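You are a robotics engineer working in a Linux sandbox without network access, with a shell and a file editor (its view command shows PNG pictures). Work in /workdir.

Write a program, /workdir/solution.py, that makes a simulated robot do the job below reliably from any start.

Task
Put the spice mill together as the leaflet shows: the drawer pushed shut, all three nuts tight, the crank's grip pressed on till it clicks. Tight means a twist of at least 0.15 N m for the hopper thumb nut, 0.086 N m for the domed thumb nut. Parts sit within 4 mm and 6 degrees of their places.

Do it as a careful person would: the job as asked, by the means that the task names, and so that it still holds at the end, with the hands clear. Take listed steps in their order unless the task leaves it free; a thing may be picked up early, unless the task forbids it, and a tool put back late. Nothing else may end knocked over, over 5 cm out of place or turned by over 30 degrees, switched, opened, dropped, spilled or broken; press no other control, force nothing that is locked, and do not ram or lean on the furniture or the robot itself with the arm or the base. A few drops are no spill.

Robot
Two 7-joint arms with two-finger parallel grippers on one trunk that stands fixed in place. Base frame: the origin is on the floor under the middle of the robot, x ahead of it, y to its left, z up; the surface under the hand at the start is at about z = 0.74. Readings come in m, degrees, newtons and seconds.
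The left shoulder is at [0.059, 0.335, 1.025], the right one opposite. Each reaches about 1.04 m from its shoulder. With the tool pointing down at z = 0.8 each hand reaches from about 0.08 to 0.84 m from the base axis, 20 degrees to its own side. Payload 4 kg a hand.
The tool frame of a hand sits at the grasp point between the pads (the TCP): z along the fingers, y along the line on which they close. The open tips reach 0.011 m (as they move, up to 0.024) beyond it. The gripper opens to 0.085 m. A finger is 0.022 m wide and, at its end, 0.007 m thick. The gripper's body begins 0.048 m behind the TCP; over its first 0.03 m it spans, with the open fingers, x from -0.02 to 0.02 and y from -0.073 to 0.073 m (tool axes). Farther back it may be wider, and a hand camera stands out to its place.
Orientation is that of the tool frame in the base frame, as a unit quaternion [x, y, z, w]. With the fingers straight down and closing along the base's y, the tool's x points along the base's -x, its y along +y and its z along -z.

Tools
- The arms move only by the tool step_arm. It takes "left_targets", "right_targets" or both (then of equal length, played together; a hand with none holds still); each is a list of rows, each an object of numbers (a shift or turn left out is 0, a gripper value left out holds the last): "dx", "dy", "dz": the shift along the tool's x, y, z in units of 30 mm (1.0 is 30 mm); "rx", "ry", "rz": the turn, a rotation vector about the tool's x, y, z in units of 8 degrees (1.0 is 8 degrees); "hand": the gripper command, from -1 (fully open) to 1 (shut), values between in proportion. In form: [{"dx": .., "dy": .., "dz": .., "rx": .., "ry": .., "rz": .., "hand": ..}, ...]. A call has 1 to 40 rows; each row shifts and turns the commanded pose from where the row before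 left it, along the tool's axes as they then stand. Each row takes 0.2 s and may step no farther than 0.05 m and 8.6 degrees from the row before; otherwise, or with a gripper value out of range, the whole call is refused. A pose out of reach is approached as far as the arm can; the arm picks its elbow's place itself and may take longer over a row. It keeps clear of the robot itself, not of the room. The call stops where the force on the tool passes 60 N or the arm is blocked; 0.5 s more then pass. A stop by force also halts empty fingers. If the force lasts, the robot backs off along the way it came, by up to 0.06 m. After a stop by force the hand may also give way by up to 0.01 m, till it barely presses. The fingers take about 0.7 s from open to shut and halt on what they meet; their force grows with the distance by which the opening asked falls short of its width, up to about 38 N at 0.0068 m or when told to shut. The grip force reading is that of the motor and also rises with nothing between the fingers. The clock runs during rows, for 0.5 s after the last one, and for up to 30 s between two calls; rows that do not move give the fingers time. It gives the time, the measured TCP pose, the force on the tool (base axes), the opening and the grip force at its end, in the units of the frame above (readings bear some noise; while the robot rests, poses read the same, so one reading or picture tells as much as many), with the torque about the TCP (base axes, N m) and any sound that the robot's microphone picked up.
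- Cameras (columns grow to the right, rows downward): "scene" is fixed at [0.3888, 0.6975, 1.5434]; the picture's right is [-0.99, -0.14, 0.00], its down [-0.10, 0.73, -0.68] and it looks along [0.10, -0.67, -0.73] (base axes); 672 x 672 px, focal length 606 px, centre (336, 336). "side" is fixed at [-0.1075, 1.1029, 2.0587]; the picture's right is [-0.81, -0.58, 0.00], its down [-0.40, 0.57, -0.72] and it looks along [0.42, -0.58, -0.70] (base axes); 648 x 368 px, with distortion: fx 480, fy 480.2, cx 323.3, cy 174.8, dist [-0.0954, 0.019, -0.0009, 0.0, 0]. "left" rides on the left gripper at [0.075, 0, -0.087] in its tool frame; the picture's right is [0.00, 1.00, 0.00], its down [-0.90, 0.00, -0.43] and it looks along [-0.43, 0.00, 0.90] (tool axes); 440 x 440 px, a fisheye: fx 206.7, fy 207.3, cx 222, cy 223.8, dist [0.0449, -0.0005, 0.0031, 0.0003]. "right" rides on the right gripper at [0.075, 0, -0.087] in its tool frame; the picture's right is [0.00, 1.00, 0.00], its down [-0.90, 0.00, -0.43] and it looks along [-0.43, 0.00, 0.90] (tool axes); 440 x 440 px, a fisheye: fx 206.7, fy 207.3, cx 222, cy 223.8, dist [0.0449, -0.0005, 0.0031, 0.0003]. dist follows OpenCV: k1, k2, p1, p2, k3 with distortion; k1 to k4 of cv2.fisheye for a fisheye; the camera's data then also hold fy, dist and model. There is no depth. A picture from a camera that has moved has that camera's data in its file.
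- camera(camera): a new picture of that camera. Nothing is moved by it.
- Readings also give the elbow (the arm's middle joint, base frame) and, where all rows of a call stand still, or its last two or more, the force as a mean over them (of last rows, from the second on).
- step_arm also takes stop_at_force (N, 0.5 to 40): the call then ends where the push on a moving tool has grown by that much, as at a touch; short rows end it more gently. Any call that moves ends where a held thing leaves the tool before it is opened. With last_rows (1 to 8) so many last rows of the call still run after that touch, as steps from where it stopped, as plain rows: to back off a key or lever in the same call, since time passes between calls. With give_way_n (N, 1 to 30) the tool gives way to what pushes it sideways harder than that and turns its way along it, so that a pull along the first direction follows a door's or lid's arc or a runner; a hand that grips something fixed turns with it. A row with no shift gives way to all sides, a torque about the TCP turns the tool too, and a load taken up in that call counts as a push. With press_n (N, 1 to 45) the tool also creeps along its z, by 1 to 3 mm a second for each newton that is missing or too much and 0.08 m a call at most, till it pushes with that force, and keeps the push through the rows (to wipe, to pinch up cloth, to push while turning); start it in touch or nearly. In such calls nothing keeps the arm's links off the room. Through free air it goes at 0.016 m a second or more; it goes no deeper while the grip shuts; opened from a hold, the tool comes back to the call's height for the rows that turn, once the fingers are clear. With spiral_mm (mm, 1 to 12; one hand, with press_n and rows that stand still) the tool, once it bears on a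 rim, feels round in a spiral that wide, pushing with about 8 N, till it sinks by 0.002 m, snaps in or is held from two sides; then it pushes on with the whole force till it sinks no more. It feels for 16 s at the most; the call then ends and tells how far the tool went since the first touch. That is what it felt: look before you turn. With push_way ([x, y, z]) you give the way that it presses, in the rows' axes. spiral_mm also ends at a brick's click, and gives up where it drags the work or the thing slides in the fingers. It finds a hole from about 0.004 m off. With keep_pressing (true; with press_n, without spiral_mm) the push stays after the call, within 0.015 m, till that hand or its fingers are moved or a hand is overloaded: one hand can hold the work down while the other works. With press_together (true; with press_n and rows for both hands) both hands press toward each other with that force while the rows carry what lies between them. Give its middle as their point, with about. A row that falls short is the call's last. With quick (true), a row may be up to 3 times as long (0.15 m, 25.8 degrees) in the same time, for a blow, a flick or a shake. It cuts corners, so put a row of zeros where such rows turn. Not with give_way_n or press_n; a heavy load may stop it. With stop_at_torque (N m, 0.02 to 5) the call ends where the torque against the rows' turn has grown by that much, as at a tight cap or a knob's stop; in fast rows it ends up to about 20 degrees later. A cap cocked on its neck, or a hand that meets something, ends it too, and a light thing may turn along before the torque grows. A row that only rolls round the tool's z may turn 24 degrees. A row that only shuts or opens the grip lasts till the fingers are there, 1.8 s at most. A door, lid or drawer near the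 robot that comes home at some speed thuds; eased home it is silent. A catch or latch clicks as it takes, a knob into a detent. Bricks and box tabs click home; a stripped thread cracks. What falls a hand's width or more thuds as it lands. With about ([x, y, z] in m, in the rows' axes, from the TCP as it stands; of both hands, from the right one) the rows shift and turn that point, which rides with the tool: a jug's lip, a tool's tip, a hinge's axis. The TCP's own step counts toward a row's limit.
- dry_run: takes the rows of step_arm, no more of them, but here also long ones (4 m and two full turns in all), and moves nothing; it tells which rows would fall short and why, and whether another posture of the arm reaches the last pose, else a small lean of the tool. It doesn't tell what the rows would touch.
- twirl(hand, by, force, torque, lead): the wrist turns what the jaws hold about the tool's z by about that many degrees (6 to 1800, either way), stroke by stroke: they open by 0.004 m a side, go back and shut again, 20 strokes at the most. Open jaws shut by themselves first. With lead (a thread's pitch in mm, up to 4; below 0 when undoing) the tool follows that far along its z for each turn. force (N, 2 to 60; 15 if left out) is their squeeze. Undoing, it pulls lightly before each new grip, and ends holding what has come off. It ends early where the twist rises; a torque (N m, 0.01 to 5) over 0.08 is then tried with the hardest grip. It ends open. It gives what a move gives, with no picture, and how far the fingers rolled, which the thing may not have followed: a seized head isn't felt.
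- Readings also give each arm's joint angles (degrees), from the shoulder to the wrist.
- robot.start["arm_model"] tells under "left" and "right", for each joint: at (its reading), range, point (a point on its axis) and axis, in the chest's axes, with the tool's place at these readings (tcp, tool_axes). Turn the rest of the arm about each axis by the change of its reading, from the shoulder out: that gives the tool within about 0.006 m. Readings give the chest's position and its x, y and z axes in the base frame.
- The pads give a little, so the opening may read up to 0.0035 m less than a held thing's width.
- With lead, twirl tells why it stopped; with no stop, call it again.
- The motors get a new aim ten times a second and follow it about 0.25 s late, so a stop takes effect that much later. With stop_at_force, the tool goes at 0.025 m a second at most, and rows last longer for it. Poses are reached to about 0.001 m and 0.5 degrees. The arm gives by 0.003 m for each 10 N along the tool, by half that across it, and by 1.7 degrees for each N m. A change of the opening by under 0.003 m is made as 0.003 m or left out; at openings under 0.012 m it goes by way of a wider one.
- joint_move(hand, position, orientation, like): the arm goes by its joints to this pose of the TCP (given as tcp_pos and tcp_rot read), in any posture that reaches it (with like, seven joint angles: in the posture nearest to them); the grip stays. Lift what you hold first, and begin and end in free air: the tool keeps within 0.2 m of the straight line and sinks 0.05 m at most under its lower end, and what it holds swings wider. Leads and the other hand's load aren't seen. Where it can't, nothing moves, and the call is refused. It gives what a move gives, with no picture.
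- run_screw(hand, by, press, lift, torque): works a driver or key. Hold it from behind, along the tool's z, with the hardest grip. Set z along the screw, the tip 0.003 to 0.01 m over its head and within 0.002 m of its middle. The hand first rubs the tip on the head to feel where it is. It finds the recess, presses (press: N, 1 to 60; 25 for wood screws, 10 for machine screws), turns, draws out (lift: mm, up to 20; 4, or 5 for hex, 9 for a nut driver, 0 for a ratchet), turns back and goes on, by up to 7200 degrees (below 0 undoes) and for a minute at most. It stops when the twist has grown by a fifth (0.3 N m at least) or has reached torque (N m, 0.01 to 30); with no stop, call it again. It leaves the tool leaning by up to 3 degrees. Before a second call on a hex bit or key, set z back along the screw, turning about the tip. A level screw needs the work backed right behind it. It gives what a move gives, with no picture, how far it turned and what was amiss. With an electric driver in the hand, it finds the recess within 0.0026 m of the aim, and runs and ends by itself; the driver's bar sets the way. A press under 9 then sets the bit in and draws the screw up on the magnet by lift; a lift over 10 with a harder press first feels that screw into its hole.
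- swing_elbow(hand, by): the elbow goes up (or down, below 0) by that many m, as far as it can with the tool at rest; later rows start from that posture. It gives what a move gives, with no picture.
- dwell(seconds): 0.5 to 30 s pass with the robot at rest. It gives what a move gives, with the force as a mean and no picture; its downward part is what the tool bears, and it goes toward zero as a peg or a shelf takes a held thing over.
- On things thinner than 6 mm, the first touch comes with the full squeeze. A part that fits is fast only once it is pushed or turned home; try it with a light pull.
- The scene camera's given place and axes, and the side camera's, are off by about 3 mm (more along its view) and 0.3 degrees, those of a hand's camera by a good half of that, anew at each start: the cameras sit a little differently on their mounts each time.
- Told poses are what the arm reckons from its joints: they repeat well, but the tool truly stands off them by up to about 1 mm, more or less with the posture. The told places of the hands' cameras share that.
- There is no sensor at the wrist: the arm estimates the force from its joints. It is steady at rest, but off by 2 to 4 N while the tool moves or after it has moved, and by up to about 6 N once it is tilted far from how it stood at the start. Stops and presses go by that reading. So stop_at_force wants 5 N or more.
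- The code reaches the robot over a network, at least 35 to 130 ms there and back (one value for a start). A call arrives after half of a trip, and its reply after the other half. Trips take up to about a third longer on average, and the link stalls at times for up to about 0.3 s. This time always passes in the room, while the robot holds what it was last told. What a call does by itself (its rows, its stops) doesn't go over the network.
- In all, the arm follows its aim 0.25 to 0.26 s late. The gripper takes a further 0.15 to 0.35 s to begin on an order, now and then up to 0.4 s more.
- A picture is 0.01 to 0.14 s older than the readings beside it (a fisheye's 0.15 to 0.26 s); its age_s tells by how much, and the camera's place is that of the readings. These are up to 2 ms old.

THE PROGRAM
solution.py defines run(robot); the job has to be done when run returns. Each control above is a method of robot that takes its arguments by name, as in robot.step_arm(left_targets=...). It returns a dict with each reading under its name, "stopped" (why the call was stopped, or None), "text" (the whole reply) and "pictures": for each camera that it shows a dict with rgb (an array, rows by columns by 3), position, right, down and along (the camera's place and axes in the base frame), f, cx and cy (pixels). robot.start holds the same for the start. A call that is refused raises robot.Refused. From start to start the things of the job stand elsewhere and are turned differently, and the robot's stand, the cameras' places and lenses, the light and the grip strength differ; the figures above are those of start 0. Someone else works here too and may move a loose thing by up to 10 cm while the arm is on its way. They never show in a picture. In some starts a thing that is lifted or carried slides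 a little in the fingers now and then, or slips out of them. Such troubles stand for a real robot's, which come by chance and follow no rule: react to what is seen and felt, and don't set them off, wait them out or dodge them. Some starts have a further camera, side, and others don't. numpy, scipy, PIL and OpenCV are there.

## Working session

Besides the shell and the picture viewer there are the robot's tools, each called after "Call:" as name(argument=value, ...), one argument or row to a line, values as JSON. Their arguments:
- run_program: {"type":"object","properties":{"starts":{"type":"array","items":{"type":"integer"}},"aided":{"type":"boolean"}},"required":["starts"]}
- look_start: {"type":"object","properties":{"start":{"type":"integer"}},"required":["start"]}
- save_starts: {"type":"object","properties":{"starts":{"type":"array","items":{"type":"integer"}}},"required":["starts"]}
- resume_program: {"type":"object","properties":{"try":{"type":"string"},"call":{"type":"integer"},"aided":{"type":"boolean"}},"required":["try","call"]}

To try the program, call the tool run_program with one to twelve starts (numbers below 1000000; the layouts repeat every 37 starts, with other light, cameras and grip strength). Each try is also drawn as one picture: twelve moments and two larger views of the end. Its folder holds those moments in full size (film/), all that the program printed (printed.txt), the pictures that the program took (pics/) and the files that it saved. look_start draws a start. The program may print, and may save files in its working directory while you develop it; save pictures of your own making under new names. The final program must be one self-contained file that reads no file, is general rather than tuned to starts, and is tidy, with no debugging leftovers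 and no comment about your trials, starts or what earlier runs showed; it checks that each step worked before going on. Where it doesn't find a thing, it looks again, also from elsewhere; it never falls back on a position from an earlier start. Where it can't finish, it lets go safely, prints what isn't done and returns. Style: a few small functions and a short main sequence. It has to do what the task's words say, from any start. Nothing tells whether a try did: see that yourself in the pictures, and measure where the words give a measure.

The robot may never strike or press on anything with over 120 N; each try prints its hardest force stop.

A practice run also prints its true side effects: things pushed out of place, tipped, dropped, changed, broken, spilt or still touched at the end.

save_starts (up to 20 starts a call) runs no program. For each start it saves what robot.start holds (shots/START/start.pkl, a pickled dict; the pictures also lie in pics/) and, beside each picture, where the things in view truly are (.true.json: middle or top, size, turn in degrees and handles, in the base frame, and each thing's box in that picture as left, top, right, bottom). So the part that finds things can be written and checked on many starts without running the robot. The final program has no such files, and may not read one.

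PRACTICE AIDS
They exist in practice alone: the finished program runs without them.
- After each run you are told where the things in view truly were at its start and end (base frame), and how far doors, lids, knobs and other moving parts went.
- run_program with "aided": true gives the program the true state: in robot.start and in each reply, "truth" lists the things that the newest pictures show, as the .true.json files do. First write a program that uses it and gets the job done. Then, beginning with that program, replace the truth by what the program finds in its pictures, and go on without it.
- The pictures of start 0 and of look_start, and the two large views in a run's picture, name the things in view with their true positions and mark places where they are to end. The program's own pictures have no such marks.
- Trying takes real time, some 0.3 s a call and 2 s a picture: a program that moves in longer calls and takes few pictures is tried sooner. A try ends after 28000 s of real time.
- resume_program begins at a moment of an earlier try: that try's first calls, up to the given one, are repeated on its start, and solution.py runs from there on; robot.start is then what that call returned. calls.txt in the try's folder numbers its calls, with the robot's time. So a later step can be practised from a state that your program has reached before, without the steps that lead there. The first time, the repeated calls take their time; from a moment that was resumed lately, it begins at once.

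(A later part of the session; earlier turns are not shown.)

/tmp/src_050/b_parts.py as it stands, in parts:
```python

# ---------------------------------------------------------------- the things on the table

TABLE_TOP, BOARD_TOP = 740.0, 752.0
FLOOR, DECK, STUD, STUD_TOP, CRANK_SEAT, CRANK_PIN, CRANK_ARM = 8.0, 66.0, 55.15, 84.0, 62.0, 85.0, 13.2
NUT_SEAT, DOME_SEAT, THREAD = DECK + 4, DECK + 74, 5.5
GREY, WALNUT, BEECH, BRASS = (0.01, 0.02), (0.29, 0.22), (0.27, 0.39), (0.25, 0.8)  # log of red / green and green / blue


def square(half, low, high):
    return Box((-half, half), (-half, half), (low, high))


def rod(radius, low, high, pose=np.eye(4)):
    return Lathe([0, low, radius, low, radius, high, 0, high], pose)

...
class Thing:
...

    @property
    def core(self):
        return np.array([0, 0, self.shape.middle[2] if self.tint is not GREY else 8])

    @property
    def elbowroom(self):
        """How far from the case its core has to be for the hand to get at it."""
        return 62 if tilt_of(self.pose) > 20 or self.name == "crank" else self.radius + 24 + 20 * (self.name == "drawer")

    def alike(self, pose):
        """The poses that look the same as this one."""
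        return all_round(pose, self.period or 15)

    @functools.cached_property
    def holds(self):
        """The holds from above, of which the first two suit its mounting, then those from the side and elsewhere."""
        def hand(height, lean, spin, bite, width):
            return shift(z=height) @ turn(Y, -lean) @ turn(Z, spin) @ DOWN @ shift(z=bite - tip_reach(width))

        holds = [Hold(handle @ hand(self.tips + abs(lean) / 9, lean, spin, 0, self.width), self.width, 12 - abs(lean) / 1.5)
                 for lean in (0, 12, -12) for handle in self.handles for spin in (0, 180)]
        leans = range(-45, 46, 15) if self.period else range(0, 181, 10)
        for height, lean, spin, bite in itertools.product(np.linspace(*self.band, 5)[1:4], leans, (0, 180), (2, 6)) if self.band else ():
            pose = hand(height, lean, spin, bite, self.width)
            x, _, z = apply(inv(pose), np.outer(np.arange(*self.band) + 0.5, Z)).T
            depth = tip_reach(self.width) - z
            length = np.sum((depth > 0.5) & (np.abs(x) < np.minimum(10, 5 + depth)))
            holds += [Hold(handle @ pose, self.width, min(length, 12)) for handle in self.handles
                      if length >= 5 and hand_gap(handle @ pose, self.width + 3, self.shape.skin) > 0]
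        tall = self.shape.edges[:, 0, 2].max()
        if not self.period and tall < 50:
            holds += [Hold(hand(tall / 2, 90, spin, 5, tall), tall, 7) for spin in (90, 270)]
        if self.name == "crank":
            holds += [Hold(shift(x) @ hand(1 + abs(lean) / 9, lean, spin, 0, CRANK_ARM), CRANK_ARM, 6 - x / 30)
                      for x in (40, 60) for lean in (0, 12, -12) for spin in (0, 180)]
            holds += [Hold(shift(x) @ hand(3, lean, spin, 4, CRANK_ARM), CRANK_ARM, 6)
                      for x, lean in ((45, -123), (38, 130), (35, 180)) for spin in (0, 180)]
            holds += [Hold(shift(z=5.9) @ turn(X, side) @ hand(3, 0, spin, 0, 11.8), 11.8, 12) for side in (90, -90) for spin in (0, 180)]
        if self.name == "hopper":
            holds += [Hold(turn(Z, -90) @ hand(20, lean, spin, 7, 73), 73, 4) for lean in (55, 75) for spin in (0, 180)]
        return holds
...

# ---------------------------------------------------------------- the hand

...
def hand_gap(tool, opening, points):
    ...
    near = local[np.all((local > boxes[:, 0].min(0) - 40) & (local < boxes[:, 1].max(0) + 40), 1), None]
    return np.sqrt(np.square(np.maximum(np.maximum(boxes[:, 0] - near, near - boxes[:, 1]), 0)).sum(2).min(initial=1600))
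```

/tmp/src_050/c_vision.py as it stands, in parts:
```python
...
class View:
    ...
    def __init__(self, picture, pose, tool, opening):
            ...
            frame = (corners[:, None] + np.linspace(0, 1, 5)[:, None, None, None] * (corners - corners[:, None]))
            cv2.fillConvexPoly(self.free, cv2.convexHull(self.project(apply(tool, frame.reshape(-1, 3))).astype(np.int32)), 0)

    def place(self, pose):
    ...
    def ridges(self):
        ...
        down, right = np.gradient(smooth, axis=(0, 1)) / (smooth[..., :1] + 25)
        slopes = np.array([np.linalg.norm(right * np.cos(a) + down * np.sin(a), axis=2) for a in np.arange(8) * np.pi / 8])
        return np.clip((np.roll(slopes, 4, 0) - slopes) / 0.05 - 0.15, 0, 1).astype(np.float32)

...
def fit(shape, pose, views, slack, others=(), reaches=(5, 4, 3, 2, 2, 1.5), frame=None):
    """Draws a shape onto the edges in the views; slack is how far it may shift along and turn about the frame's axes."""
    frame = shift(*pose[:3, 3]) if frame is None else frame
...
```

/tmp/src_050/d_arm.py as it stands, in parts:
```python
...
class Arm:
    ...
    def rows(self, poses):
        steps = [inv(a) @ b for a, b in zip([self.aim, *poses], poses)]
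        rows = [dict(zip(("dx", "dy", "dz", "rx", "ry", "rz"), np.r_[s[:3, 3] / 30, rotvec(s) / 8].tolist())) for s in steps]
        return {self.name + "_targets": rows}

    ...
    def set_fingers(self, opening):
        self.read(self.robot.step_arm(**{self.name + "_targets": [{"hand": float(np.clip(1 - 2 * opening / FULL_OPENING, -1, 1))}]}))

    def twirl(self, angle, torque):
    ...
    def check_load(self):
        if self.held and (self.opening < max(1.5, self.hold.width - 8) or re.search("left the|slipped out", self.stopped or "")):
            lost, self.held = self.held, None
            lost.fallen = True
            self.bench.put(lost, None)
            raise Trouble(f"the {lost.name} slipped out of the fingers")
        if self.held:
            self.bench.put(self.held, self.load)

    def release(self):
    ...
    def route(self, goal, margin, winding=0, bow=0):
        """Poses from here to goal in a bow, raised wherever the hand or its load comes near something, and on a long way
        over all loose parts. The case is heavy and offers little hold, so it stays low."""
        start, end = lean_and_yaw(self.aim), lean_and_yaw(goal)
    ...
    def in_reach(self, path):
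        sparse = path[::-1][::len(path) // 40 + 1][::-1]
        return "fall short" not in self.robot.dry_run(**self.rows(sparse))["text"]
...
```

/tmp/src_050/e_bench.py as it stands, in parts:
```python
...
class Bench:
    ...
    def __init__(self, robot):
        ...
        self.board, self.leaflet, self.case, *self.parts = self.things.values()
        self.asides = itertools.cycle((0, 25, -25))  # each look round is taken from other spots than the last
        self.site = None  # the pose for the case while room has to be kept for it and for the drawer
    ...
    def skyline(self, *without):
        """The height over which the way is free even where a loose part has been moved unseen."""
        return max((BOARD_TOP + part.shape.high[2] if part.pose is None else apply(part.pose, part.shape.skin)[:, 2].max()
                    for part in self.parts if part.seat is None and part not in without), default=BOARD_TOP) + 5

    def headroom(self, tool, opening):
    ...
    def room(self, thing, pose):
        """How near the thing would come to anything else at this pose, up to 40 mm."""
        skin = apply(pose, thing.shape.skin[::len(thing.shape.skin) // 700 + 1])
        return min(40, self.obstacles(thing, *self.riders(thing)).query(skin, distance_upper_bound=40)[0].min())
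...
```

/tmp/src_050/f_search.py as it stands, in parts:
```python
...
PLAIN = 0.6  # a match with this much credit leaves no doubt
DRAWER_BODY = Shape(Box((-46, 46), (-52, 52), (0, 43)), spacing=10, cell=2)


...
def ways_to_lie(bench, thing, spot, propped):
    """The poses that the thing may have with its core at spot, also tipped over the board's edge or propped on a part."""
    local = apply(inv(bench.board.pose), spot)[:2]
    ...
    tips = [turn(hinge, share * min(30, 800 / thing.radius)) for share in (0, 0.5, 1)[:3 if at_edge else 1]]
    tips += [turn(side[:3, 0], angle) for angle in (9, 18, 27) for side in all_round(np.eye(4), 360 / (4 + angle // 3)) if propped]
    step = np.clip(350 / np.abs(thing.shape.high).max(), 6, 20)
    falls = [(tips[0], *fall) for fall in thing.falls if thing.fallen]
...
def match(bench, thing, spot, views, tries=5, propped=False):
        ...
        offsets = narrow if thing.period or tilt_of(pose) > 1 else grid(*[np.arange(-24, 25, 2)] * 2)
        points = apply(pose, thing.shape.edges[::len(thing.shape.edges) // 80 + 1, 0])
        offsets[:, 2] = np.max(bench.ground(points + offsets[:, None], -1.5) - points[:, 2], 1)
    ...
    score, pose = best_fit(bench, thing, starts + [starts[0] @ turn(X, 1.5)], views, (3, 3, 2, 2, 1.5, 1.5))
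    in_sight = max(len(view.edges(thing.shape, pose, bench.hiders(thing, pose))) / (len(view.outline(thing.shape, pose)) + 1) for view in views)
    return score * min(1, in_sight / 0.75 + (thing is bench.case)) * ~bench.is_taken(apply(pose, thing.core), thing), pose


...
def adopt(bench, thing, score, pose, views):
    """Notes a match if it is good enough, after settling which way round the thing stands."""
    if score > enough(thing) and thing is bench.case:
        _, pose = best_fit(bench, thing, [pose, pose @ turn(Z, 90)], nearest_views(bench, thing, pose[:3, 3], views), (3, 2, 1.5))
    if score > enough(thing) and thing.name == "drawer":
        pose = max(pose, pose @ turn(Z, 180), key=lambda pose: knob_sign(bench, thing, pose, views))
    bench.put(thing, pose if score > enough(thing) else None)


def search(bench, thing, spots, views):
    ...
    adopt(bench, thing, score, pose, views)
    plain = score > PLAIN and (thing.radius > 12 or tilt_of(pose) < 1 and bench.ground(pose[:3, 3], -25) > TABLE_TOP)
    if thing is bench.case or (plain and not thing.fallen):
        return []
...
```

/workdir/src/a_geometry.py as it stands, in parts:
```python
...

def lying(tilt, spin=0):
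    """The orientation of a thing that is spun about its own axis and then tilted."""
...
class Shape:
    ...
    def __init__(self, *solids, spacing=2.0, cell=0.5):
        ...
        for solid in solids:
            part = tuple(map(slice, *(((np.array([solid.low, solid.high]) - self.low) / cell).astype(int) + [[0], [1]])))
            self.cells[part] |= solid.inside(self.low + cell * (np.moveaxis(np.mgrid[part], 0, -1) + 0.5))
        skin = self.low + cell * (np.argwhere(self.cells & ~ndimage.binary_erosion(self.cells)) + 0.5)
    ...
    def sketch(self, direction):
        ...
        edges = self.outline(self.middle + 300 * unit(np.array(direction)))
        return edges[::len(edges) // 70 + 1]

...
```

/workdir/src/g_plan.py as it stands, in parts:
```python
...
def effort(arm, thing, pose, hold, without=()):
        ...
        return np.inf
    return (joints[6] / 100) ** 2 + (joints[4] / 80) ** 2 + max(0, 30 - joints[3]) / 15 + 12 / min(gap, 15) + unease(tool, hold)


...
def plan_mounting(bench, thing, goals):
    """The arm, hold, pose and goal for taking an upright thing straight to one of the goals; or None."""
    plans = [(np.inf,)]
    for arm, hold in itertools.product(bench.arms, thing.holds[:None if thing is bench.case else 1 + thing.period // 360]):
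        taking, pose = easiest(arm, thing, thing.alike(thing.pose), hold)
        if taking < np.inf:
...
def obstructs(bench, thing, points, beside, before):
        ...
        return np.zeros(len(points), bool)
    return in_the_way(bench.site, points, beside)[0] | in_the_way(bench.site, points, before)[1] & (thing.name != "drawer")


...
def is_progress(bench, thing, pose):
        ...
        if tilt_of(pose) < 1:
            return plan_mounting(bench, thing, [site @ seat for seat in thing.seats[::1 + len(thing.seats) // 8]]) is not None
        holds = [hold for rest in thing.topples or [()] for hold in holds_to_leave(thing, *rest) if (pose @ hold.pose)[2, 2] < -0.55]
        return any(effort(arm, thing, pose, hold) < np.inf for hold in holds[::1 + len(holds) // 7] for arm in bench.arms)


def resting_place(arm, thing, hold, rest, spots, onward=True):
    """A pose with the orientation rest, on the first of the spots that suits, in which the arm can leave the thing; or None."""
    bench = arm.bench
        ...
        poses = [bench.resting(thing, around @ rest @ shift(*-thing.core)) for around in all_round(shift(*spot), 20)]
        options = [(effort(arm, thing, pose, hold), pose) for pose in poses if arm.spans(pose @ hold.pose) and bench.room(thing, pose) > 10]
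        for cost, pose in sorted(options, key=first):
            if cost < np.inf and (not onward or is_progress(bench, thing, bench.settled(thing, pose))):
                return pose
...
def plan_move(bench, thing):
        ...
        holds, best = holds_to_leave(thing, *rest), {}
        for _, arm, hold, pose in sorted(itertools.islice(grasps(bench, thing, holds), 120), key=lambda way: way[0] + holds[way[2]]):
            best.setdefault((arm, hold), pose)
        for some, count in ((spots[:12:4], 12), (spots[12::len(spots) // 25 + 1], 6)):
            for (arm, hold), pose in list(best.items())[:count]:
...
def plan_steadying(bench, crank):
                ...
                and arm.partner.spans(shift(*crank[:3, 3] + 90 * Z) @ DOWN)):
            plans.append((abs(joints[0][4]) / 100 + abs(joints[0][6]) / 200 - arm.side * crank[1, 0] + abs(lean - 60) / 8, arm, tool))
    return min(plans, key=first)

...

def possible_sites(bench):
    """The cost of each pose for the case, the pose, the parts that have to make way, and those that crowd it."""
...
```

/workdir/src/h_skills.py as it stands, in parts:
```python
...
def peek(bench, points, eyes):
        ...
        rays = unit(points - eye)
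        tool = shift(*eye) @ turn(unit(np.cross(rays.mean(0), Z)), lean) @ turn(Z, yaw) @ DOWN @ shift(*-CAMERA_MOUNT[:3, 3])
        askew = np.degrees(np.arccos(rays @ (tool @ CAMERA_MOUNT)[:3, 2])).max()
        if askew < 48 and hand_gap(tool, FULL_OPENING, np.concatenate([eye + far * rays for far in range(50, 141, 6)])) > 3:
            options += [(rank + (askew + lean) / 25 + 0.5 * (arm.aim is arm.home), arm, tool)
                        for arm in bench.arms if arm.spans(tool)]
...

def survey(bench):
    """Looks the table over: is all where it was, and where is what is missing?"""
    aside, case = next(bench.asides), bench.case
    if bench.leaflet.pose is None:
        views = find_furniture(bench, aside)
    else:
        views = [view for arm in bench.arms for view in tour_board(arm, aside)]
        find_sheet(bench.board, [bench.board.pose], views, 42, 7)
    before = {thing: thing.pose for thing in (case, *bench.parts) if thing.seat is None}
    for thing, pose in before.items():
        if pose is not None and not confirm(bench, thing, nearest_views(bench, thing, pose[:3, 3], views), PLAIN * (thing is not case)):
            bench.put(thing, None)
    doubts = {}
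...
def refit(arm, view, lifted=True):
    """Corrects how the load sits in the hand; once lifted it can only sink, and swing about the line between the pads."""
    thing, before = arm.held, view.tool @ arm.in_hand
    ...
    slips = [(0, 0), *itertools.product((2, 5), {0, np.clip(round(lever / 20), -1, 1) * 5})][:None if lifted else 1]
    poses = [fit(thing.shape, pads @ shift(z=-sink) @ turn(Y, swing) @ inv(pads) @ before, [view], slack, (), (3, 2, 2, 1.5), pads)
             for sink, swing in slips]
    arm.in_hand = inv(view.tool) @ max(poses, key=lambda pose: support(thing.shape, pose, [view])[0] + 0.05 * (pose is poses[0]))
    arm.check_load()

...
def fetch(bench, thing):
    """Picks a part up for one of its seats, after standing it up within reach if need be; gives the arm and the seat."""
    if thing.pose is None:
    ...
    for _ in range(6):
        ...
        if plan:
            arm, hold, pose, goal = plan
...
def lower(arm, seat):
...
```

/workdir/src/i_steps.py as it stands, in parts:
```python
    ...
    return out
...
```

```bash
cd /workdir && export OMP_NUM_THREADS=1 && cp -r src /tmp/src_pre_tidy && cat > tools/ref.py <<'E'
# reference outputs, to check that a refactoring changes nothing
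import sys; sys.path.insert(0,'/workdir/tools')
from lost import *
import hashlib
if sys.argv[1]=='a':
    for n,t in make_things().items():
        h=np.array([[*x.pose.ravel(),x.width,x.length] for x in t.holds]) if t.width else np.zeros(1)
        print(n,len(h),hashlib.md5((h.round(5)+0.0).tobytes()).hexdigest()[:8],hashlib.md5(t.shape.skin.round(5).tobytes()).hexdigest()[:8])
    for n in (3,14,21,30):
        try: whole(bench_of(n))
        except FileNotFoundError: pass
else:
    lost('048_start148',1154,1197,1227,'first nut','second nut'); lost('048_start159',841,884,937,'crank'); lost('047_start129',171,210,226,'drawer',hide=('ring',)); lost('048_start147',714,754,754,'case')
E
sed -i 's/    if t.pose is not None and t.period:/    if t.pose is not None and t.period and t is not B.case:/' tools/lost.py
(python3 tools/ref.py a > /tmp/ref_a 2>&1 &); (python3 tools/ref.py b > /tmp/ref_b 2>&1 &); sleep 4
PYTHONPATH=tools python3 - <<'E'
from sub import sub
s=open('src/b_parts.py').read()
hand=s[s.index('# ---------------------------------------------------------------- the hand'):]
hand=hand.replace('''    return np.sqrt(np.square(np.maximum(np.maximum(boxes[:, 0] - near, near - boxes[:, 1]), 0)).sum(2).min(initial=1600))
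''','''    outside = np.maximum(np.maximum(boxes[:, 0] - near, near - boxes[:, 1]), 0)
    return np.linalg.norm(outside, axis=2).min(initial=40)


def hand_at(height, lean, spin, bite, width):
    """A hand that closes on the z axis at this height, with its tips by bite beyond the axis."""
    return shift(z=height) @ turn(Y, -lean) @ turn(Z, spin) @ DOWN @ shift(z=bite - tip_reach(width))
''')
things='''

# ---------------------------------------------------------------- the things on the table

TABLE_TOP, BOARD_TOP = 740.0, 752.0
FLOOR, DECK, STUD, STUD_TOP = 8.0, 66.0, 55.15, 84.0
CRANK_SEAT, CRANK_PIN, CRANK_ARM, CRANK_HUB = 62.0, 85.0, 13.2, 11.8
NUT_SEAT, DOME_SEAT, THREAD = DECK + 4, DECK + 74, 5.5

# A tint is the log of red / green and of green / blue.
GREY, WALNUT, BEECH, BRASS = (0.01, 0.02), (0.29, 0.22), (0.27, 0.39), (0.25, 0.8)


'''+s[s.index('def square(half'):s.index('    @property\n    def elbowroom')]+'''    @property
    def elbowroom(self):
        """How far from the case its core has to be for the hand to get at it."""
        if tilt_of(self.pose) > 20 or self.name == "crank":
            return 62
        return self.radius + (44 if self.name == "drawer" else 24)

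    def alike(self, pose):
        """The poses that look the same as this one."""
        return all_round(pose, self.period or 15)

    @functools.cached_property
    def holds(self):
        """All ways to hold it; the first two suit its mounting."""
        return [*top_holds(self), *side_holds(self), *odd_holds(self)]


def top_holds(thing):
    for lean, handle, spin in itertools.product((0, 12, -12), thing.handles, (0, 180)):
        pose = handle @ hand_at(thing.tips + abs(lean) / 9, lean, spin, 0, thing.width)
        yield Hold(pose, thing.width, 12 - abs(lean) / 1.5)


def side_holds(thing):
    """The leaning holds in which the pads touch enough of the thing's band, and the hand touches nothing else of it."""
    heights = np.linspace(*thing.band, 5)[1:4] if thing.band else ()
    leans = range(-45, 46, 15) if thing.period else range(0, 181, 10)
    for height, lean, spin, bite in itertools.product(heights, leans, (0, 180), (2, 6)):
        pose = hand_at(height, lean, spin, bite, thing.width)
        x, _, z = apply(inv(pose), np.outer(np.arange(*thing.band) + 0.5, Z)).T
        depth = tip_reach(thing.width) - z
        length = np.sum((depth > 0.5) & (np.abs(x) < np.minimum(10, 5 + depth)))
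        yield from (Hold(handle @ pose, thing.width, min(length, 12)) for handle in thing.handles
                    if length >= 5 and hand_gap(handle @ pose, thing.width + 3, thing.shape.skin) > 0)


def odd_holds(thing):
    """A short round thing by its ends, the hopper by its funnel, the crank by its arm or by the faces of its hub."""
    def both_ways(frame, height, lean, bite, width, length):
        return [Hold(frame @ hand_at(height, lean, spin, bite, width), width, length) for spin in (0, 180)]

    tall = thing.shape.edges[:, 0, 2].max()
    if not thing.period and tall < 50:
        yield from (Hold(hand_at(tall / 2, 90, spin, 5, tall), tall, 7) for spin in (90, 270))
    if thing.name == "hopper":
        for lean in (55, 75):
            yield from both_ways(turn(Z, -90), 20, lean, 7, 73, 4)
    if thing.name == "crank":
        for x, lean in itertools.product((40, 60), (0, 12, -12)):
            yield from both_ways(shift(x), 1 + abs(lean) / 9, lean, 0, CRANK_ARM, 6 - x / 30)
        for x, lean in ((45, -123), (38, 130), (35, 180)):
            yield from both_ways(shift(x), 3, lean, 4, CRANK_ARM, 6)
        for side in (90, -90):
            yield from both_ways(shift(z=CRANK_HUB / 2) @ turn(X, side), 3, 0, 0, CRANK_HUB, 12)


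CASE = Shape(square(69.8, 0, 9.6), square(69.8, 56.3, 65.5), *pair((47.5, 60), (-58.5, 58.5), (9.6, 56.3)),
             Box((-47.5, 47.5), (46, 58.5), (9.6, 56.3)), tube(22, 26, 65.5, 71.5),
             Box((-22, 22), (-4.3, 4.3), (64, 66.2)),
             rod(3, 65.5, STUD_TOP, shift(STUD, STUD)), rod(3, 65.5, STUD_TOP, shift(-STUD, -STUD)), spacing=3, cell=1)
DRAWER = Shape(*pair((41, 46), (-52, 52), (0, 43.4)), Box((-41, 41), (-52, -47), (0, 43.4)),
               Box((-41, 41), (47, 52), (0, 43.4)), Box((-41, 41), (-47, 47), (0, 5)),
               Lathe([0, 0, 3, 0, 3, 8, 9, 10, 9, 16, 6, 18, 0, 18], shift(0, -52, 23.5) @ turn(X, 90)),
               spacing=3, cell=1)
DRAWER_BODY = Shape(Box((-46, 46), (-52, 52), (0, 43)), spacing=10, cell=2)
RING = Shape(tube(15, 21, 0, 15.5))
SPINDLE = Shape(Lathe([0, 0, 13.7, 0, 13.7, 2.6, 5, 18.6, 5, CRANK_SEAT, 0, CRANK_SEAT]),
                square(3.5, CRANK_SEAT, 73), rod(3, 73, 85), spacing=1.5)
HOPPER = Shape(Lathe([26.7, 0, 30, 0, 30, 14, 41, 48, 38, 48, 26.7, 12]), tube(5.8, 11, 40, 54),
               *pair((9, 38), (-4.8, 4.8), (46, 49.7)), *pair((29, 74), (-7.8, 7.8), (0, 3.8)),
               tube(3.7, 10.3, 0, 3.8, shift(78)), tube(3.7, 10.3, 0, 3.8, shift(-78)), cell=0.7)
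CRANK = Shape(*pair((4, 11), (-11, 11), (0, CRANK_HUB)), Box((-4, 4), (-11, -4), (0, CRANK_HUB)),
              Box((-4, 4), (4, 11), (0, CRANK_HUB)), Box((11, 79), (-CRANK_ARM / 2, CRANK_ARM / 2), (0, 6)),
              rod(10, 0, 6, shift(CRANK_PIN)), rod(2.8, 6, 19.3, shift(CRANK_PIN)), spacing=1.5)
NUT = Shape(Lathe([2.8, 0, 7, 0, 7, 5.3, 11, 5.3, 11, 17, 2.8, 17]), spacing=1.5)
DOME = Shape(Lathe([3, 0, 12, 0, 12, 12, 10.5, 12, 9, 17.3, 3.6, 21, 0, 21, 0, 12, 3, 12]), spacing=1.5)
GRIP = Shape(Lathe([3, 0, 8.8, 0, 8.8, 15, 12.8, 19.6, 13.7, 28.8, 11.9, 31.6, 6.4, 36, 0, 36, 0, 14, 3, 14]),
             spacing=1.5)
LEAFLET = Shape(Box((0, 4), (-210, 210), (0, 326)), spacing=6, cell=2)
BOARD = Shape(Box((-165, 165), (-300, 300), (0, 12)), Box((-100, -60), (-129, -121), (12, 20)),
              Box((-100, -60), (-192, -184), (12, 20)), spacing=5, cell=2)
BOARD.skin = np.concatenate([BOARD.edges[:, 0], BOARD.skin[BOARD.skin[:, 2] > 13]])  # only its rim and rails hinder


def make_things():
    walls = shift(24, -49.5), shift(0, 49.5), shift(43.5) @ turn(Z, 90), shift(-43.5) @ turn(Z, 90)
    studs = [all_round(shift(side * STUD, side * STUD, NUT_SEAT + THREAD)) for side in (1, -1)]
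    deck, top = all_round(shift(z=DECK)), all_round(shift(z=DOME_SEAT + THREAD))
    things = [
        Thing("board", BOARD),
        Thing("leaflet", LEAFLET),
        Thing("case", CASE, WALNUT, 70, 360, (0,), 52, DECK + 0.7, handles=all_round(np.eye(4), 30)[:6]),
        Thing("drawer", DRAWER, BEECH, 46, 360, (0,), 5, 23, (22, 44), [shift(0, -130, FLOOR)], handles=walls),
        Thing("hopper", HOPPER, BRASS, 41, 180, (0,), 22, 39, (40, 54), deck[3::12], 46,
              falls=((78, 90), (78, 72), (78, 108))),
        Thing("grip", GRIP, BEECH, 14, 0, (0, 80, 138, 180), 27, 16, (20, 31), top, 12.5),
        Thing("domed nut", DOME, BRASS, 12, 0, (0, 90, 120, 150), 24, 3, (0, 12), top, 6.5),
        Thing("crank", CRANK, GREY, 11, 360, (0,), 22, 2, (0, 12), top, 23,
              falls=((90, 90), (90, -90), (185, 0)), topples=((52, 90), (52, -90), (67, 180), (73, 0))),
        Thing("ring", RING, GREY, 21, 0, (0, 90), 42, 7.5, (0, 16), deck, 6),
        Thing("spindle", SPINDLE, GREY, 14, 0, (0, 98, 70, 57), 10, 45, (24, 44), deck, 16),
        Thing("first nut", NUT, GREY, 11, 0, (0, 90, 50, 180), 22, 9, (5, 17), studs[0], 8.5),
        Thing("second nut", NUT, GREY, 11, 0, (0, 90, 50, 180), 22, 9, (5, 17), studs[1], 8.5),
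    ]
    return {thing.name: thing for thing in things}
'''
open('src/b_parts.py','w').write('\n\n'+hand.rstrip('\n')+'\n'+things)

sub('src/a_geometry.py',('''            part = tuple(map(slice, *(((np.array([solid.low, solid.high]) - self.low) / cell).astype(int) + [[0], [1]])))
''','''            start, end = ((np.array([solid.low, solid.high]) - self.low) / cell).astype(int)
            part = tuple(map(slice, start, end + 1))
'''))
sub('src/c_vision.py',
('''            cv2.fillConvexPoly(self.free, cv2.convexHull(self.project(apply(tool, frame.reshape(-1, 3))).astype(np.int32)), 0)
''','''            pixels = self.project(apply(tool, frame.reshape(-1, 3))).astype(np.int32)
            cv2.fillConvexPoly(self.free, cv2.convexHull(pixels), 0)
'''),
('''        slopes = np.array([np.linalg.norm(right * np.cos(a) + down * np.sin(a), axis=2) for a in np.arange(8) * np.pi / 8])
''','''        angles = np.arange(8) * np.pi / 8
        slopes = np.array([np.linalg.norm(right * np.cos(a) + down * np.sin(a), axis=2) for a in angles])
'''),
('''slack is how far it may shift along and turn about the frame's axes."""''','''slack is how far it may shift and turn in the frame."""'''))
sub('src/d_arm.py',
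('''        rows = [dict(zip(("dx", "dy", "dz", "rx", "ry", "rz"), np.r_[s[:3, 3] / 30, rotvec(s) / 8].tolist())) for s in steps]
        return {self.name + "_targets": rows}''','''        rows = [np.r_[step[:3, 3] / 30, rotvec(step) / 8].tolist() for step in steps]
        return {self.name + "_targets": [dict(zip(("dx", "dy", "dz", "rx", "ry", "rz"), row)) for row in rows]}'''),
('''        self.read(self.robot.step_arm(**{self.name + "_targets": [{"hand": float(np.clip(1 - 2 * opening / FULL_OPENING, -1, 1))}]}))
''','''        row = {"hand": float(np.clip(1 - 2 * opening / FULL_OPENING, -1, 1))}
        self.read(self.robot.step_arm(**{self.name + "_targets": [row]}))
'''),
('''        if self.held and (self.opening < max(1.5, self.hold.width - 8) or re.search("left the|slipped out", self.stopped or "")):
            lost, self.held = self.held, None
            lost.fallen = True
            self.bench.put(lost, None)
            raise Trouble(f"the {lost.name} slipped out of the fingers")
        if self.held:
            self.bench.put(self.held, self.load)
''','''        """Notes where the load is now, or that it has been lost."""
        thing = self.held
        if thing is None:
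            return
        if self.opening < max(1.5, self.hold.width - 8) or re.search("left the|slipped out", self.stopped or ""):
            self.held, thing.fallen = None, True
            self.bench.put(thing, None)
            raise Trouble(f"the {thing.name} slipped out of the fingers")
        self.bench.put(thing, self.load)
'''),
('''comes near something, and on a long way
        over all loose parts. The case''','''comes near something, and on a long
        way over all loose parts. The case'''))
sub('src/e_bench.py',
('''        return max((BOARD_TOP + part.shape.high[2] if part.pose is None else apply(part.pose, part.shape.skin)[:, 2].max()
                    for part in self.parts if part.seat is None and part not in without), default=BOARD_TOP) + 5
''','''        tops = [apply(shift(z=BOARD_TOP) if part.pose is None else part.pose, part.shape.skin)[:, 2].max()
                for part in self.parts if part.seat is None and part not in without]
        return max(tops, default=BOARD_TOP) + 5
'''))
sub('src/f_search.py',
('''DRAWER_BODY = Shape(Box((-46, 46), (-52, 52), (0, 43)), spacing=10, cell=2)
''',''),
('''    """The poses that the thing may have with its core at spot, also tipped over the board's edge or propped on a part."""''',
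 '''    """The poses that the thing may have with its core at spot, also over the board's edge or propped on a part."""'''),
('''    tips += [turn(side[:3, 0], angle) for angle in (9, 18, 27) for side in all_round(np.eye(4), 360 / (4 + angle // 3)) if propped]
''','''    for angle, count in ((9, 7), (18, 10), (27, 13)) if propped else ():
        tips += [turn(side[:3, 0], angle) for side in all_round(np.eye(4), 360 / count)]
'''),
('''    in_sight = max(len(view.edges(thing.shape, pose, bench.hiders(thing, pose))) / (len(view.outline(thing.shape, pose)) + 1) for view in views)
    return score * min(1, in_sight / 0.75 + (thing is bench.case)) * ~bench.is_taken(apply(pose, thing.core), thing), pose
''','''    return score * plausibility(bench, thing, pose, views), pose


def plausibility(bench, thing, pose, views):
    """A match counts for nothing on top of another thing, and for less where every view shows only a piece of it."""
    if bench.is_taken(apply(pose, thing.core), thing):
        return 0
    hiders = bench.hiders(thing, pose)
    shown = max(len(view.edges(thing.shape, pose, hiders)) / (len(view.outline(thing.shape, pose)) + 1)
                for view in views)
    return 1 if thing is bench.case else min(1, shown / 0.75)
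'''),
('''    if score > enough(thing) and thing is bench.case:
        _, pose = best_fit(bench, thing, [pose, pose @ turn(Z, 90)], nearest_views(bench, thing, pose[:3, 3], views), (3, 2, 1.5))
    if score > enough(thing) and thing.name == "drawer":
        pose = max(pose, pose @ turn(Z, 180), key=lambda pose: knob_sign(bench, thing, pose, views))
    bench.put(thing, pose if score > enough(thing) else None)
''','''    if score <= enough(thing):
        pose = None
    elif thing is bench.case:
        views = nearest_views(bench, thing, pose[:3, 3], views)
        _, pose = best_fit(bench, thing, [pose, pose @ turn(Z, 90)], views, (3, 2, 1.5))
    elif thing.name == "drawer":
        pose = max(pose, pose @ turn(Z, 180), key=lambda pose: knob_sign(bench, thing, pose, views))
    bench.put(thing, pose)
'''),
('''    plain = score > PLAIN and (thing.radius > 12 or tilt_of(pose) < 1 and bench.ground(pose[:3, 3], -25) > TABLE_TOP)
''','''    plain = score > PLAIN and (thing.radius > 12 or (tilt_of(pose) < 1 and bench.ground(pose[:3, 3], -25) > TABLE_TOP))
'''))
sub('src/g_plan.py',
('''    return (joints[6] / 100) ** 2 + (joints[4] / 80) ** 2 + max(0, 30 - joints[3]) / 15 + 12 / min(gap, 15) + unease(tool, hold)
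''','''    strain = (joints[6] / 100) ** 2 + (joints[4] / 80) ** 2 + max(0, 30 - joints[3]) / 15
    return strain + 12 / min(gap, 15) + unease(tool, hold)
'''),
('''    plans = [(np.inf,)]
    for arm, hold in itertools.product(bench.arms, thing.holds[:None if thing is bench.case else 1 + thing.period // 360]):
''','''    plans, holds = [(np.inf,)], thing.holds if thing is bench.case else thing.holds[:2 if thing.period == 360 else 1]
    for arm, hold in itertools.product(bench.arms, holds):
'''),
('''    return in_the_way(bench.site, points, beside)[0] | in_the_way(bench.site, points, before)[1] & (thing.name != "drawer")
''','''    under, in_lane = in_the_way(bench.site, points, beside)[0], in_the_way(bench.site, points, before)[1]
    return under if thing.name == "drawer" else under | in_lane
'''),
('''            return plan_mounting(bench, thing, [site @ seat for seat in thing.seats[::1 + len(thing.seats) // 8]]) is not None
        holds = [hold for rest in thing.topples or [()] for hold in holds_to_leave(thing, *rest) if (pose @ hold.pose)[2, 2] < -0.55]
        return any(effort(arm, thing, pose, hold) < np.inf for hold in holds[::1 + len(holds) // 7] for arm in bench.arms)
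''','''            return plan_mounting(bench, thing, [site @ seat for seat in thinned(thing.seats, 8)]) is not None
        holds = [hold for rest in thing.topples or [(0, 0)] for hold in holds_to_leave(thing, *rest)
                 if (pose @ hold.pose)[2, 2] < -0.55]
        return any(effort(arm, thing, pose, hold) < np.inf for hold in thinned(holds, 7) for arm in bench.arms)
'''),
('''    """A pose with the orientation rest, on the first of the spots that suits, in which the arm can leave the thing; or None."""''',
 '''    """A pose, tilted as rest is, in which the arm can leave the thing on the first spot that suits; or None."""'''),
('''        options = [(effort(arm, thing, pose, hold), pose) for pose in poses if arm.spans(pose @ hold.pose) and bench.room(thing, pose) > 10]
''','''        options = [(effort(arm, thing, pose, hold), pose) for pose in poses
                   if arm.spans(pose @ hold.pose) and bench.room(thing, pose) > 10]
'''),
('''        for _, arm, hold, pose in sorted(itertools.islice(grasps(bench, thing, holds), 120), key=lambda way: way[0] + holds[way[2]]):
''','''        ways = itertools.islice(grasps(bench, thing, holds), 120)
        for _, arm, hold, pose in sorted(ways, key=lambda way: way[0] + holds[way[2]]):
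'''),
('''            plans.append((abs(joints[0][4]) / 100 + abs(joints[0][6]) / 200 - arm.side * crank[1, 0] + abs(lean - 60) / 8, arm, tool))
''','''            strain = abs(joints[0][4]) / 100 + abs(joints[0][6]) / 200
            plans.append((strain - arm.side * crank[1, 0] + abs(lean - 60) / 8, arm, tool))
'''))
s=open('src/g_plan.py').read()
s=s[:s.index('def possible_sites')]+'''def reachable_sites(bench):
    """The poses on the board at which the hands reach the mill, each with the cost of reaching and of getting there."""
    now = bench.case.pose
    marks = np.array([[0, 0, 190], [STUD, STUD, 130], [-STUD, -STUD, 130], [0, -185, 100]]) + WRIST * Z
    spots = grid(range(-90, 91, 15), range(-210, 211, 15)) + 12 * Z
    for site in [now] + [site for spot in spots for site in all_round(bench.board.pose @ shift(*spot))]:
        stretch = np.array([arm.stretch(apply(site, marks)) for arm in bench.arms])
        reached, local = (stretch > 330) & (stretch < 715), apply(inv(bench.board.pose), site[:3, 3])
        if reached[:, 0].all() and reached.any(0).all() and np.all(np.abs(local[:2]) < (115, 250)):
            cost = (~reached).sum(0) @ [0, 0.2, 0.2, 0.3] + max(0, stretch[:, 0].max() - 660) / 100
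            if site is not now:
                cost += 1.5 + np.linalg.norm(site[:3, 3] - now[:3, 3]) / 200 + abs(rotvec(site @ inv(now))[2]) / 300
            yield cost, site


def possible_sites(bench):
    """The cost of each pose for the case, the pose, the parts that have to make way, and those that crowd it."""
    skins = {thing: apply(thing.pose, thing.shape.skin[::5]) for thing in bench.standing(bench.case)}
    skins[bench.board] = skins[bench.board][skins[bench.board][:, 2] > BOARD_TOP + 1]
    cores = {part: (apply(part.pose, part.core), part.elbowroom) for part in bench.parts if part in skins}
    for cost, site in reachable_sites(bench):
        near, blockers = [part for part in cores if in_the_way(site, *cores[part])[0]], []
        for thing, skin in skins.items():
            under, before = in_the_way(site, skin, 44 if thing is bench.leaflet else 4)
            crowds = (under.any() or thing in near) and (site is not bench.case.pose or thing is bench.leaflet)
            if crowds or (before.any() and thing.name != "drawer"):
                blockers.append(thing)
        if bench.board not in blockers and bench.leaflet not in blockers:
            yield cost + sum(1 + thing.radius / 40 for thing in blockers), site, blockers, near


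def is_workable(bench, site):
    """Whether the case can be brought to the site, and the drawer and the crank be handled there."""
    case, drawer = bench.case, bench.things["drawer"]
    if site is not case.pose and not plan_mounting(bench, case, [site]):
        return False
    with supposing({case: site}):
        return plan_crank(bench)[0] < np.inf and any(effort(arm, drawer, site @ drawer.seats[0], hold, [case]) < np.inf
                                                     for arm in bench.arms for hold in drawer.holds[:2])


def plan_site(bench):
    """Where the case is to stand so that the hands reach it and the drawer can go in; and the parts in the way."""
    can_take = functools.cache(lambda thing: any(grasps(bench, thing, thing.holds)))
    for _, site, blockers, near in sorted(possible_sites(bench), key=first):
        if all(map(can_take, blockers + near)):
            with supposing(dict.fromkeys(blockers)):
                if is_workable(bench, site):
                    return site, blockers
    raise Trouble("there is no room for the case")
'''
open('src/g_plan.py','w').write(s)
sub('src/a_geometry.py',('''def lying(tilt''','''def thinned(items, count):
    """At most count of the items, evenly spread."""
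    return items[::len(items) // count + 1]


def lying(tilt'''),('return edges[::len(edges) // 70 + 1]','return thinned(edges, 70)'))
sub('src/g_plan.py',('spots[12::len(spots) // 25 + 1]','spots[12::len(spots) // 25 + 1]'))
sub('src/f_search.py',('thing.shape.edges[::len(thing.shape.edges) // 80 + 1, 0]','thinned(thing.shape.edges[:, 0], 80)'))
sub('src/e_bench.py',('thing.shape.skin[::len(thing.shape.skin) // 700 + 1]','thinned(thing.shape.skin, 700)'))
sub('src/d_arm.py',('path[::-1][::len(path) // 40 + 1][::-1]','thinned(path[::-1], 40)[::-1]'))
sub('src/h_skills.py',
('''        tool = shift(*eye) @ turn(unit(np.cross(rays.mean(0), Z)), lean) @ turn(Z, yaw) @ DOWN @ shift(*-CAMERA_MOUNT[:3, 3])
        askew = np.degrees(np.arccos(rays @ (tool @ CAMERA_MOUNT)[:3, 2])).max()
        if askew < 48 and hand_gap(tool, FULL_OPENING, np.concatenate([eye + far * rays for far in range(50, 141, 6)])) > 3:
''','''        facing = turn(unit(np.cross(rays.mean(0), Z)), lean) @ turn(Z, yaw) @ DOWN
        tool = shift(*eye) @ facing @ shift(*-CAMERA_MOUNT[:3, 3])
        askew = np.degrees(np.arccos(rays @ (tool @ CAMERA_MOUNT)[:3, 2])).max()
        sight_lines = np.concatenate([eye + far * rays for far in range(50, 141, 6)])
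        if askew < 48 and hand_gap(tool, FULL_OPENING, sight_lines) > 3:
'''),
('''def survey(bench):
    """Looks the table over: is all where it was, and where is what is missing?"""
    aside, case = next(bench.asides), bench.case
    if bench.leaflet.pose is None:
        views = find_furniture(bench, aside)
    else:
        views = [view for arm in bench.arms for view in tour_board(arm, aside)]
        find_sheet(bench.board, [bench.board.pose], views, 42, 7)
    before''','''def look_round(bench):
    """Close views of the whole board, from other spots than the last time."""
    aside = next(bench.asides)
    if bench.leaflet.pose is None:
        return find_furniture(bench, aside)
    views = [view for arm in bench.arms for view in tour_board(arm, aside)]
    find_sheet(bench.board, [bench.board.pose], views, 42, 7)
    return views


def survey(bench):
    """Looks the table over: is all where it was, and where is what is missing?"""
    case, views = bench.case, look_round(bench)
    before'''),
('''        if pose is not None and not confirm(bench, thing, nearest_views(bench, thing, pose[:3, 3], views), PLAIN * (thing is not case)):
''','''        needed = enough(case) if thing is case else PLAIN
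        if pose is not None and not confirm(bench, thing, nearest_views(bench, thing, pose[:3, 3], views), needed):
'''),
('''once lifted it can only sink, and swing about the line between the pads."""''','''once lifted it can only sink, and swing between the pads."""'''),
('''    poses = [fit(thing.shape, pads @ shift(z=-sink) @ turn(Y, swing) @ inv(pads) @ before, [view], slack, (), (3, 2, 2, 1.5), pads)
             for sink, swing in slips]
    arm.in_hand = inv(view.tool) @ max(poses, key=lambda pose: support(thing.shape, pose, [view])[0] + 0.05 * (pose is poses[0]))
''','''    starts = [pads @ shift(z=-drop) @ turn(Y, swing) @ inv(pads) @ before for drop, swing in slips]
    poses = [fit(thing.shape, start, [view], slack, (), (3, 2, 2, 1.5), pads) for start in starts]
    best = max(poses, key=lambda pose: support(thing.shape, pose, [view])[0] + 0.05 * (pose is poses[0]))
    arm.in_hand = inv(view.tool) @ best
'''),
('''    """Picks a part up for one of its seats, after standing it up within reach if need be; gives the arm and the seat."""''',
 '''    """Picks a part up for a seat, after standing it up within reach if need be; gives the arm and the seat."""'''),
('''        plan = tilt_of(thing.pose) < 2.5 and plan_mounting(bench, thing, [bench.case.pose @ seat for seat in thing.seats])
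''','''        goals = [bench.case.pose @ seat for seat in thing.seats]
        plan = tilt_of(thing.pose) < 2.5 and plan_mounting(bench, thing, goals)
'''),
('''gives the seat. A spiral would only turn the crank under the grip."""''','''gives the seat."""'''),
('''        height = sink(arm, seat, not on_crank)
''','''        height = sink(arm, seat, not on_crank)  # a spiral would only turn the crank under the grip
'''))
sub('src/e_bench.py',('''  # each look round is taken from other spots than the last''','''  # how far the spots of each look round are shifted'''))
sub('src/i_steps.py',
('''    out = np.argmax([support(drawer.shape, pose, [view], hiders)[0] + knob_sign(bench, drawer, pose, [view]) for pose in poses])
''','''    out = np.argmax([support(drawer.shape, pose, [view], hiders)[0] + knob_sign(bench, drawer, pose, [view])
                     for pose in poses])
'''),
('''and centres the open hand on it again; tells whether it rose."""''','''and centres the open hand on it; tells whether it rose."""'''),
('''def turn_nut(arm''','''def handiest(bench, part):
    """The arm that best gets at a mounted part from above, and the pose (one that looks the same) that suits it."""
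    ways = {arm: easiest(arm, part, part.alike(part.pose), part.holds[0]) for arm in bench.arms}
    arm = min(ways, key=lambda arm: ways[arm][0] + (arm.aim is arm.home))
    return arm, ways[arm][1]


def turn_nut(arm'''),
('''    arm = min(bench.arms, key=lambda arm: easiest(arm, nut, nut.alike(nut.pose), nut.holds[0])[0] + (arm.aim is arm.home))
''','''    arm, _ = handiest(bench, nut)
'''),
('''    hold = grip.holds[0]
    _, pose, arm = min(((cost + (arm.aim is arm.home), pose, arm) for arm in bench.arms
                        for cost, pose in [easiest(arm, grip, grip.alike(grip.pose), hold)]), key=first)
''','''    hold, (arm, pose) = grip.holds[0], handiest(bench, grip)
'''),
('''def square_spindle(bench, seat):
    """Pinches the spindle's square and turns it to suit the crank's seat; learns just where the spindle stands."""
    case, spindle = bench.case, bench.things["spindle"]
    hold = shift(z=64 + tip_reach(7)) @ DOWN
    _, arm, yaw = min(((abs(joints[6]) + 50 * (arm.aim is arm.home), arm, yaw) for arm in bench.arms
                       for yaw in heading(seat[:3, 0]) + np.arange(0, 360, 90)
                       if (joints := arm.solve(shift(z=30) @ spindle.pose @ turn(Z, yaw - heading(spindle.seat[:3, 0])) @ hold)) is not None),
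                      key=first, default=(0, None, 0))
    if arm is None:
        raise Trouble("no hand reaches the spindle")

    def pinch(spin, up=0):
        return case.pose @ shift(*spindle.seat[:3, 3] + up * Z) @ turn(Z, yaw + spin) @ hold

    take_turn(arm, 18)
    arm.go(pinch(0, 25))
    reseat(bench, spindle, sight(arm, case))
    arm.line(pinch(0), 5, stop_at_force=6)
    for spin in (0, 45, 22, -22):
        arm.line(pinch(spin))
''','''def pinch(bench, yaw, up=0):
    """The pose of a hand on the spindle's square, or so far above it, turned by yaw from the case."""
    foot = shift(*bench.things["spindle"].seat[:3, 3])
    return bench.case.pose @ foot @ turn(Z, yaw) @ shift(z=64 + tip_reach(7) + up) @ DOWN


def plan_pinch(bench, seat):
    """The arm and the yaw for pinching the spindle's square so that it suits the crank's seat."""
    plans = [(abs(joints[6]) + 50 * (arm.aim is arm.home), arm, yaw)
             for arm in bench.arms for yaw in heading(seat[:3, 0]) + np.arange(0, 360, 90)
             if (joints := arm.solve(pinch(bench, yaw, 30))) is not None]
    if not plans:
        raise Trouble("no hand reaches the spindle")
    return min(plans, key=first)[1:]


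def square_spindle(bench, seat):
    """Pinches the spindle's square and turns it to suit the crank's seat; learns just where the spindle stands."""
    case, spindle, (arm, yaw) = bench.case, bench.things["spindle"], plan_pinch(bench, seat)
    take_turn(arm, 18)
    arm.go(pinch(bench, yaw, 25))
    reseat(bench, spindle, sight(arm, case))
    arm.line(pinch(bench, yaw), 5, stop_at_force=6)
    for spin in (0, 45, 22, -22):
        arm.line(pinch(bench, yaw + spin))
'''),
('''    arm.line(pinch(0))
''','''    arm.line(pinch(bench, yaw))
'''),
('''    """Easing the nut takes the spindle to the middle of its play in the crank; a push holds it there as the nut goes home."""''',
 '''    """Eases the nut, which takes the spindle to the middle of its play in the crank, and turns it home under a push."""'''),
('''def fit_dome(bench):
    """Screws the domed nut on while the other hand keeps the crank, and with it the spindle, from turning."""
    dome = bench.things["domed nut"]
    dome.seats = all_round(shift(*bench.things["spindle"].seat[:2, 3], DOME_SEAT + THREAD))
    mount(bench, dome)
    read_crank(bench)
''','''def steady_crank(bench):
    """Takes the crank's end between the fingers of one hand; gives that arm."""
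    read_crank(bench)
'''),
('''    arm.set_fingers(22)
    arm.busy = True
''','''    arm.set_fingers(22)
    return arm


def fit_dome(bench):
    """Screws the domed nut on while the other hand keeps the crank, and with it the spindle, from turning."""
    dome = bench.things["domed nut"]
    dome.seats = all_round(shift(*bench.things["spindle"].seat[:2, 3], DOME_SEAT + THREAD))
    mount(bench, dome)
    arm = steady_crank(bench)
    arm.busy = True
'''))
E
python3 tools/build.py; awk 'length>120 {print FILENAME":"FNR": "$0}' src/*.py | sed 's/src\///; s/_[a-z]*.py//' | cut -c1-175; sleep 100; wc -l /tmp/ref_a /tmp/ref_b; pgrep -f ref.py
```

```text
2003 lines
  32 /tmp/ref_a
   7 /tmp/ref_b
  39 total
16574
16576
```

```bash
pgrep -af ref.py; wc -l /tmp/ref_a /tmp/ref_b; cat /workdir/tools/ref.py; ls /workdir/src /workdir/tools; wc -l /workdir/src/*
```

```text
  38 /tmp/ref_a
  10 /tmp/ref_b
  48 total
# reference outputs, to check that a refactoring changes nothing
import sys; sys.path.insert(0,'/workdir/tools')
from lost import *
import hashlib
if sys.argv[1]=='a':
    for n,t in make_things().items():
        h=np.array([[*x.pose.ravel(),x.width,x.length] for x in t.holds]) if t.width else np.zeros(1)
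        print(n,len(h),hashlib.md5((h.round(5)+0.0).tobytes()).hexdigest()[:8],hashlib.md5(t.shape.skin.round(5).tobytes()).hexdigest()[:8])
    for n in (3,14,21,30):
        try: whole(bench_of(n))
        except FileNotFoundError: pass
else:
    lost('048_start148',1154,1197,1227,'first nut','second nut'); lost('048_start159',841,884,937,'crank'); lost('047_start129',171,210,226,'drawer',hide=('ring',)); lost('048_start147',714,754,754,'case')
/workdir/src:
a_geometry.py
b_parts.py
c_vision.py
d_arm.py
e_bench.py
f_search.py
g_plan.py
h_skills.py
i_steps.py

/workdir/tools:
base.py
build.py
detect.py
dev.py
dims.py
events.py
grid.py
harness.py
lost.py
mont.py
pecks.py
plans.py
ref.py
replay.py
show.py
sub.py
sv.py
top.py
tr.sh
truth.py
twirls.py
  226 /workdir/src/a_geometry.py
  216 /workdir/src/b_parts.py
  151 /workdir/src/c_vision.py
  241 /workdir/src/d_arm.py
   99 /workdir/src/e_bench.py
  182 /workdir/src/f_search.py
  212 /workdir/src/g_plan.py
  320 /workdir/src/h_skills.py
  356 /workdir/src/i_steps.py
 2003 total
```

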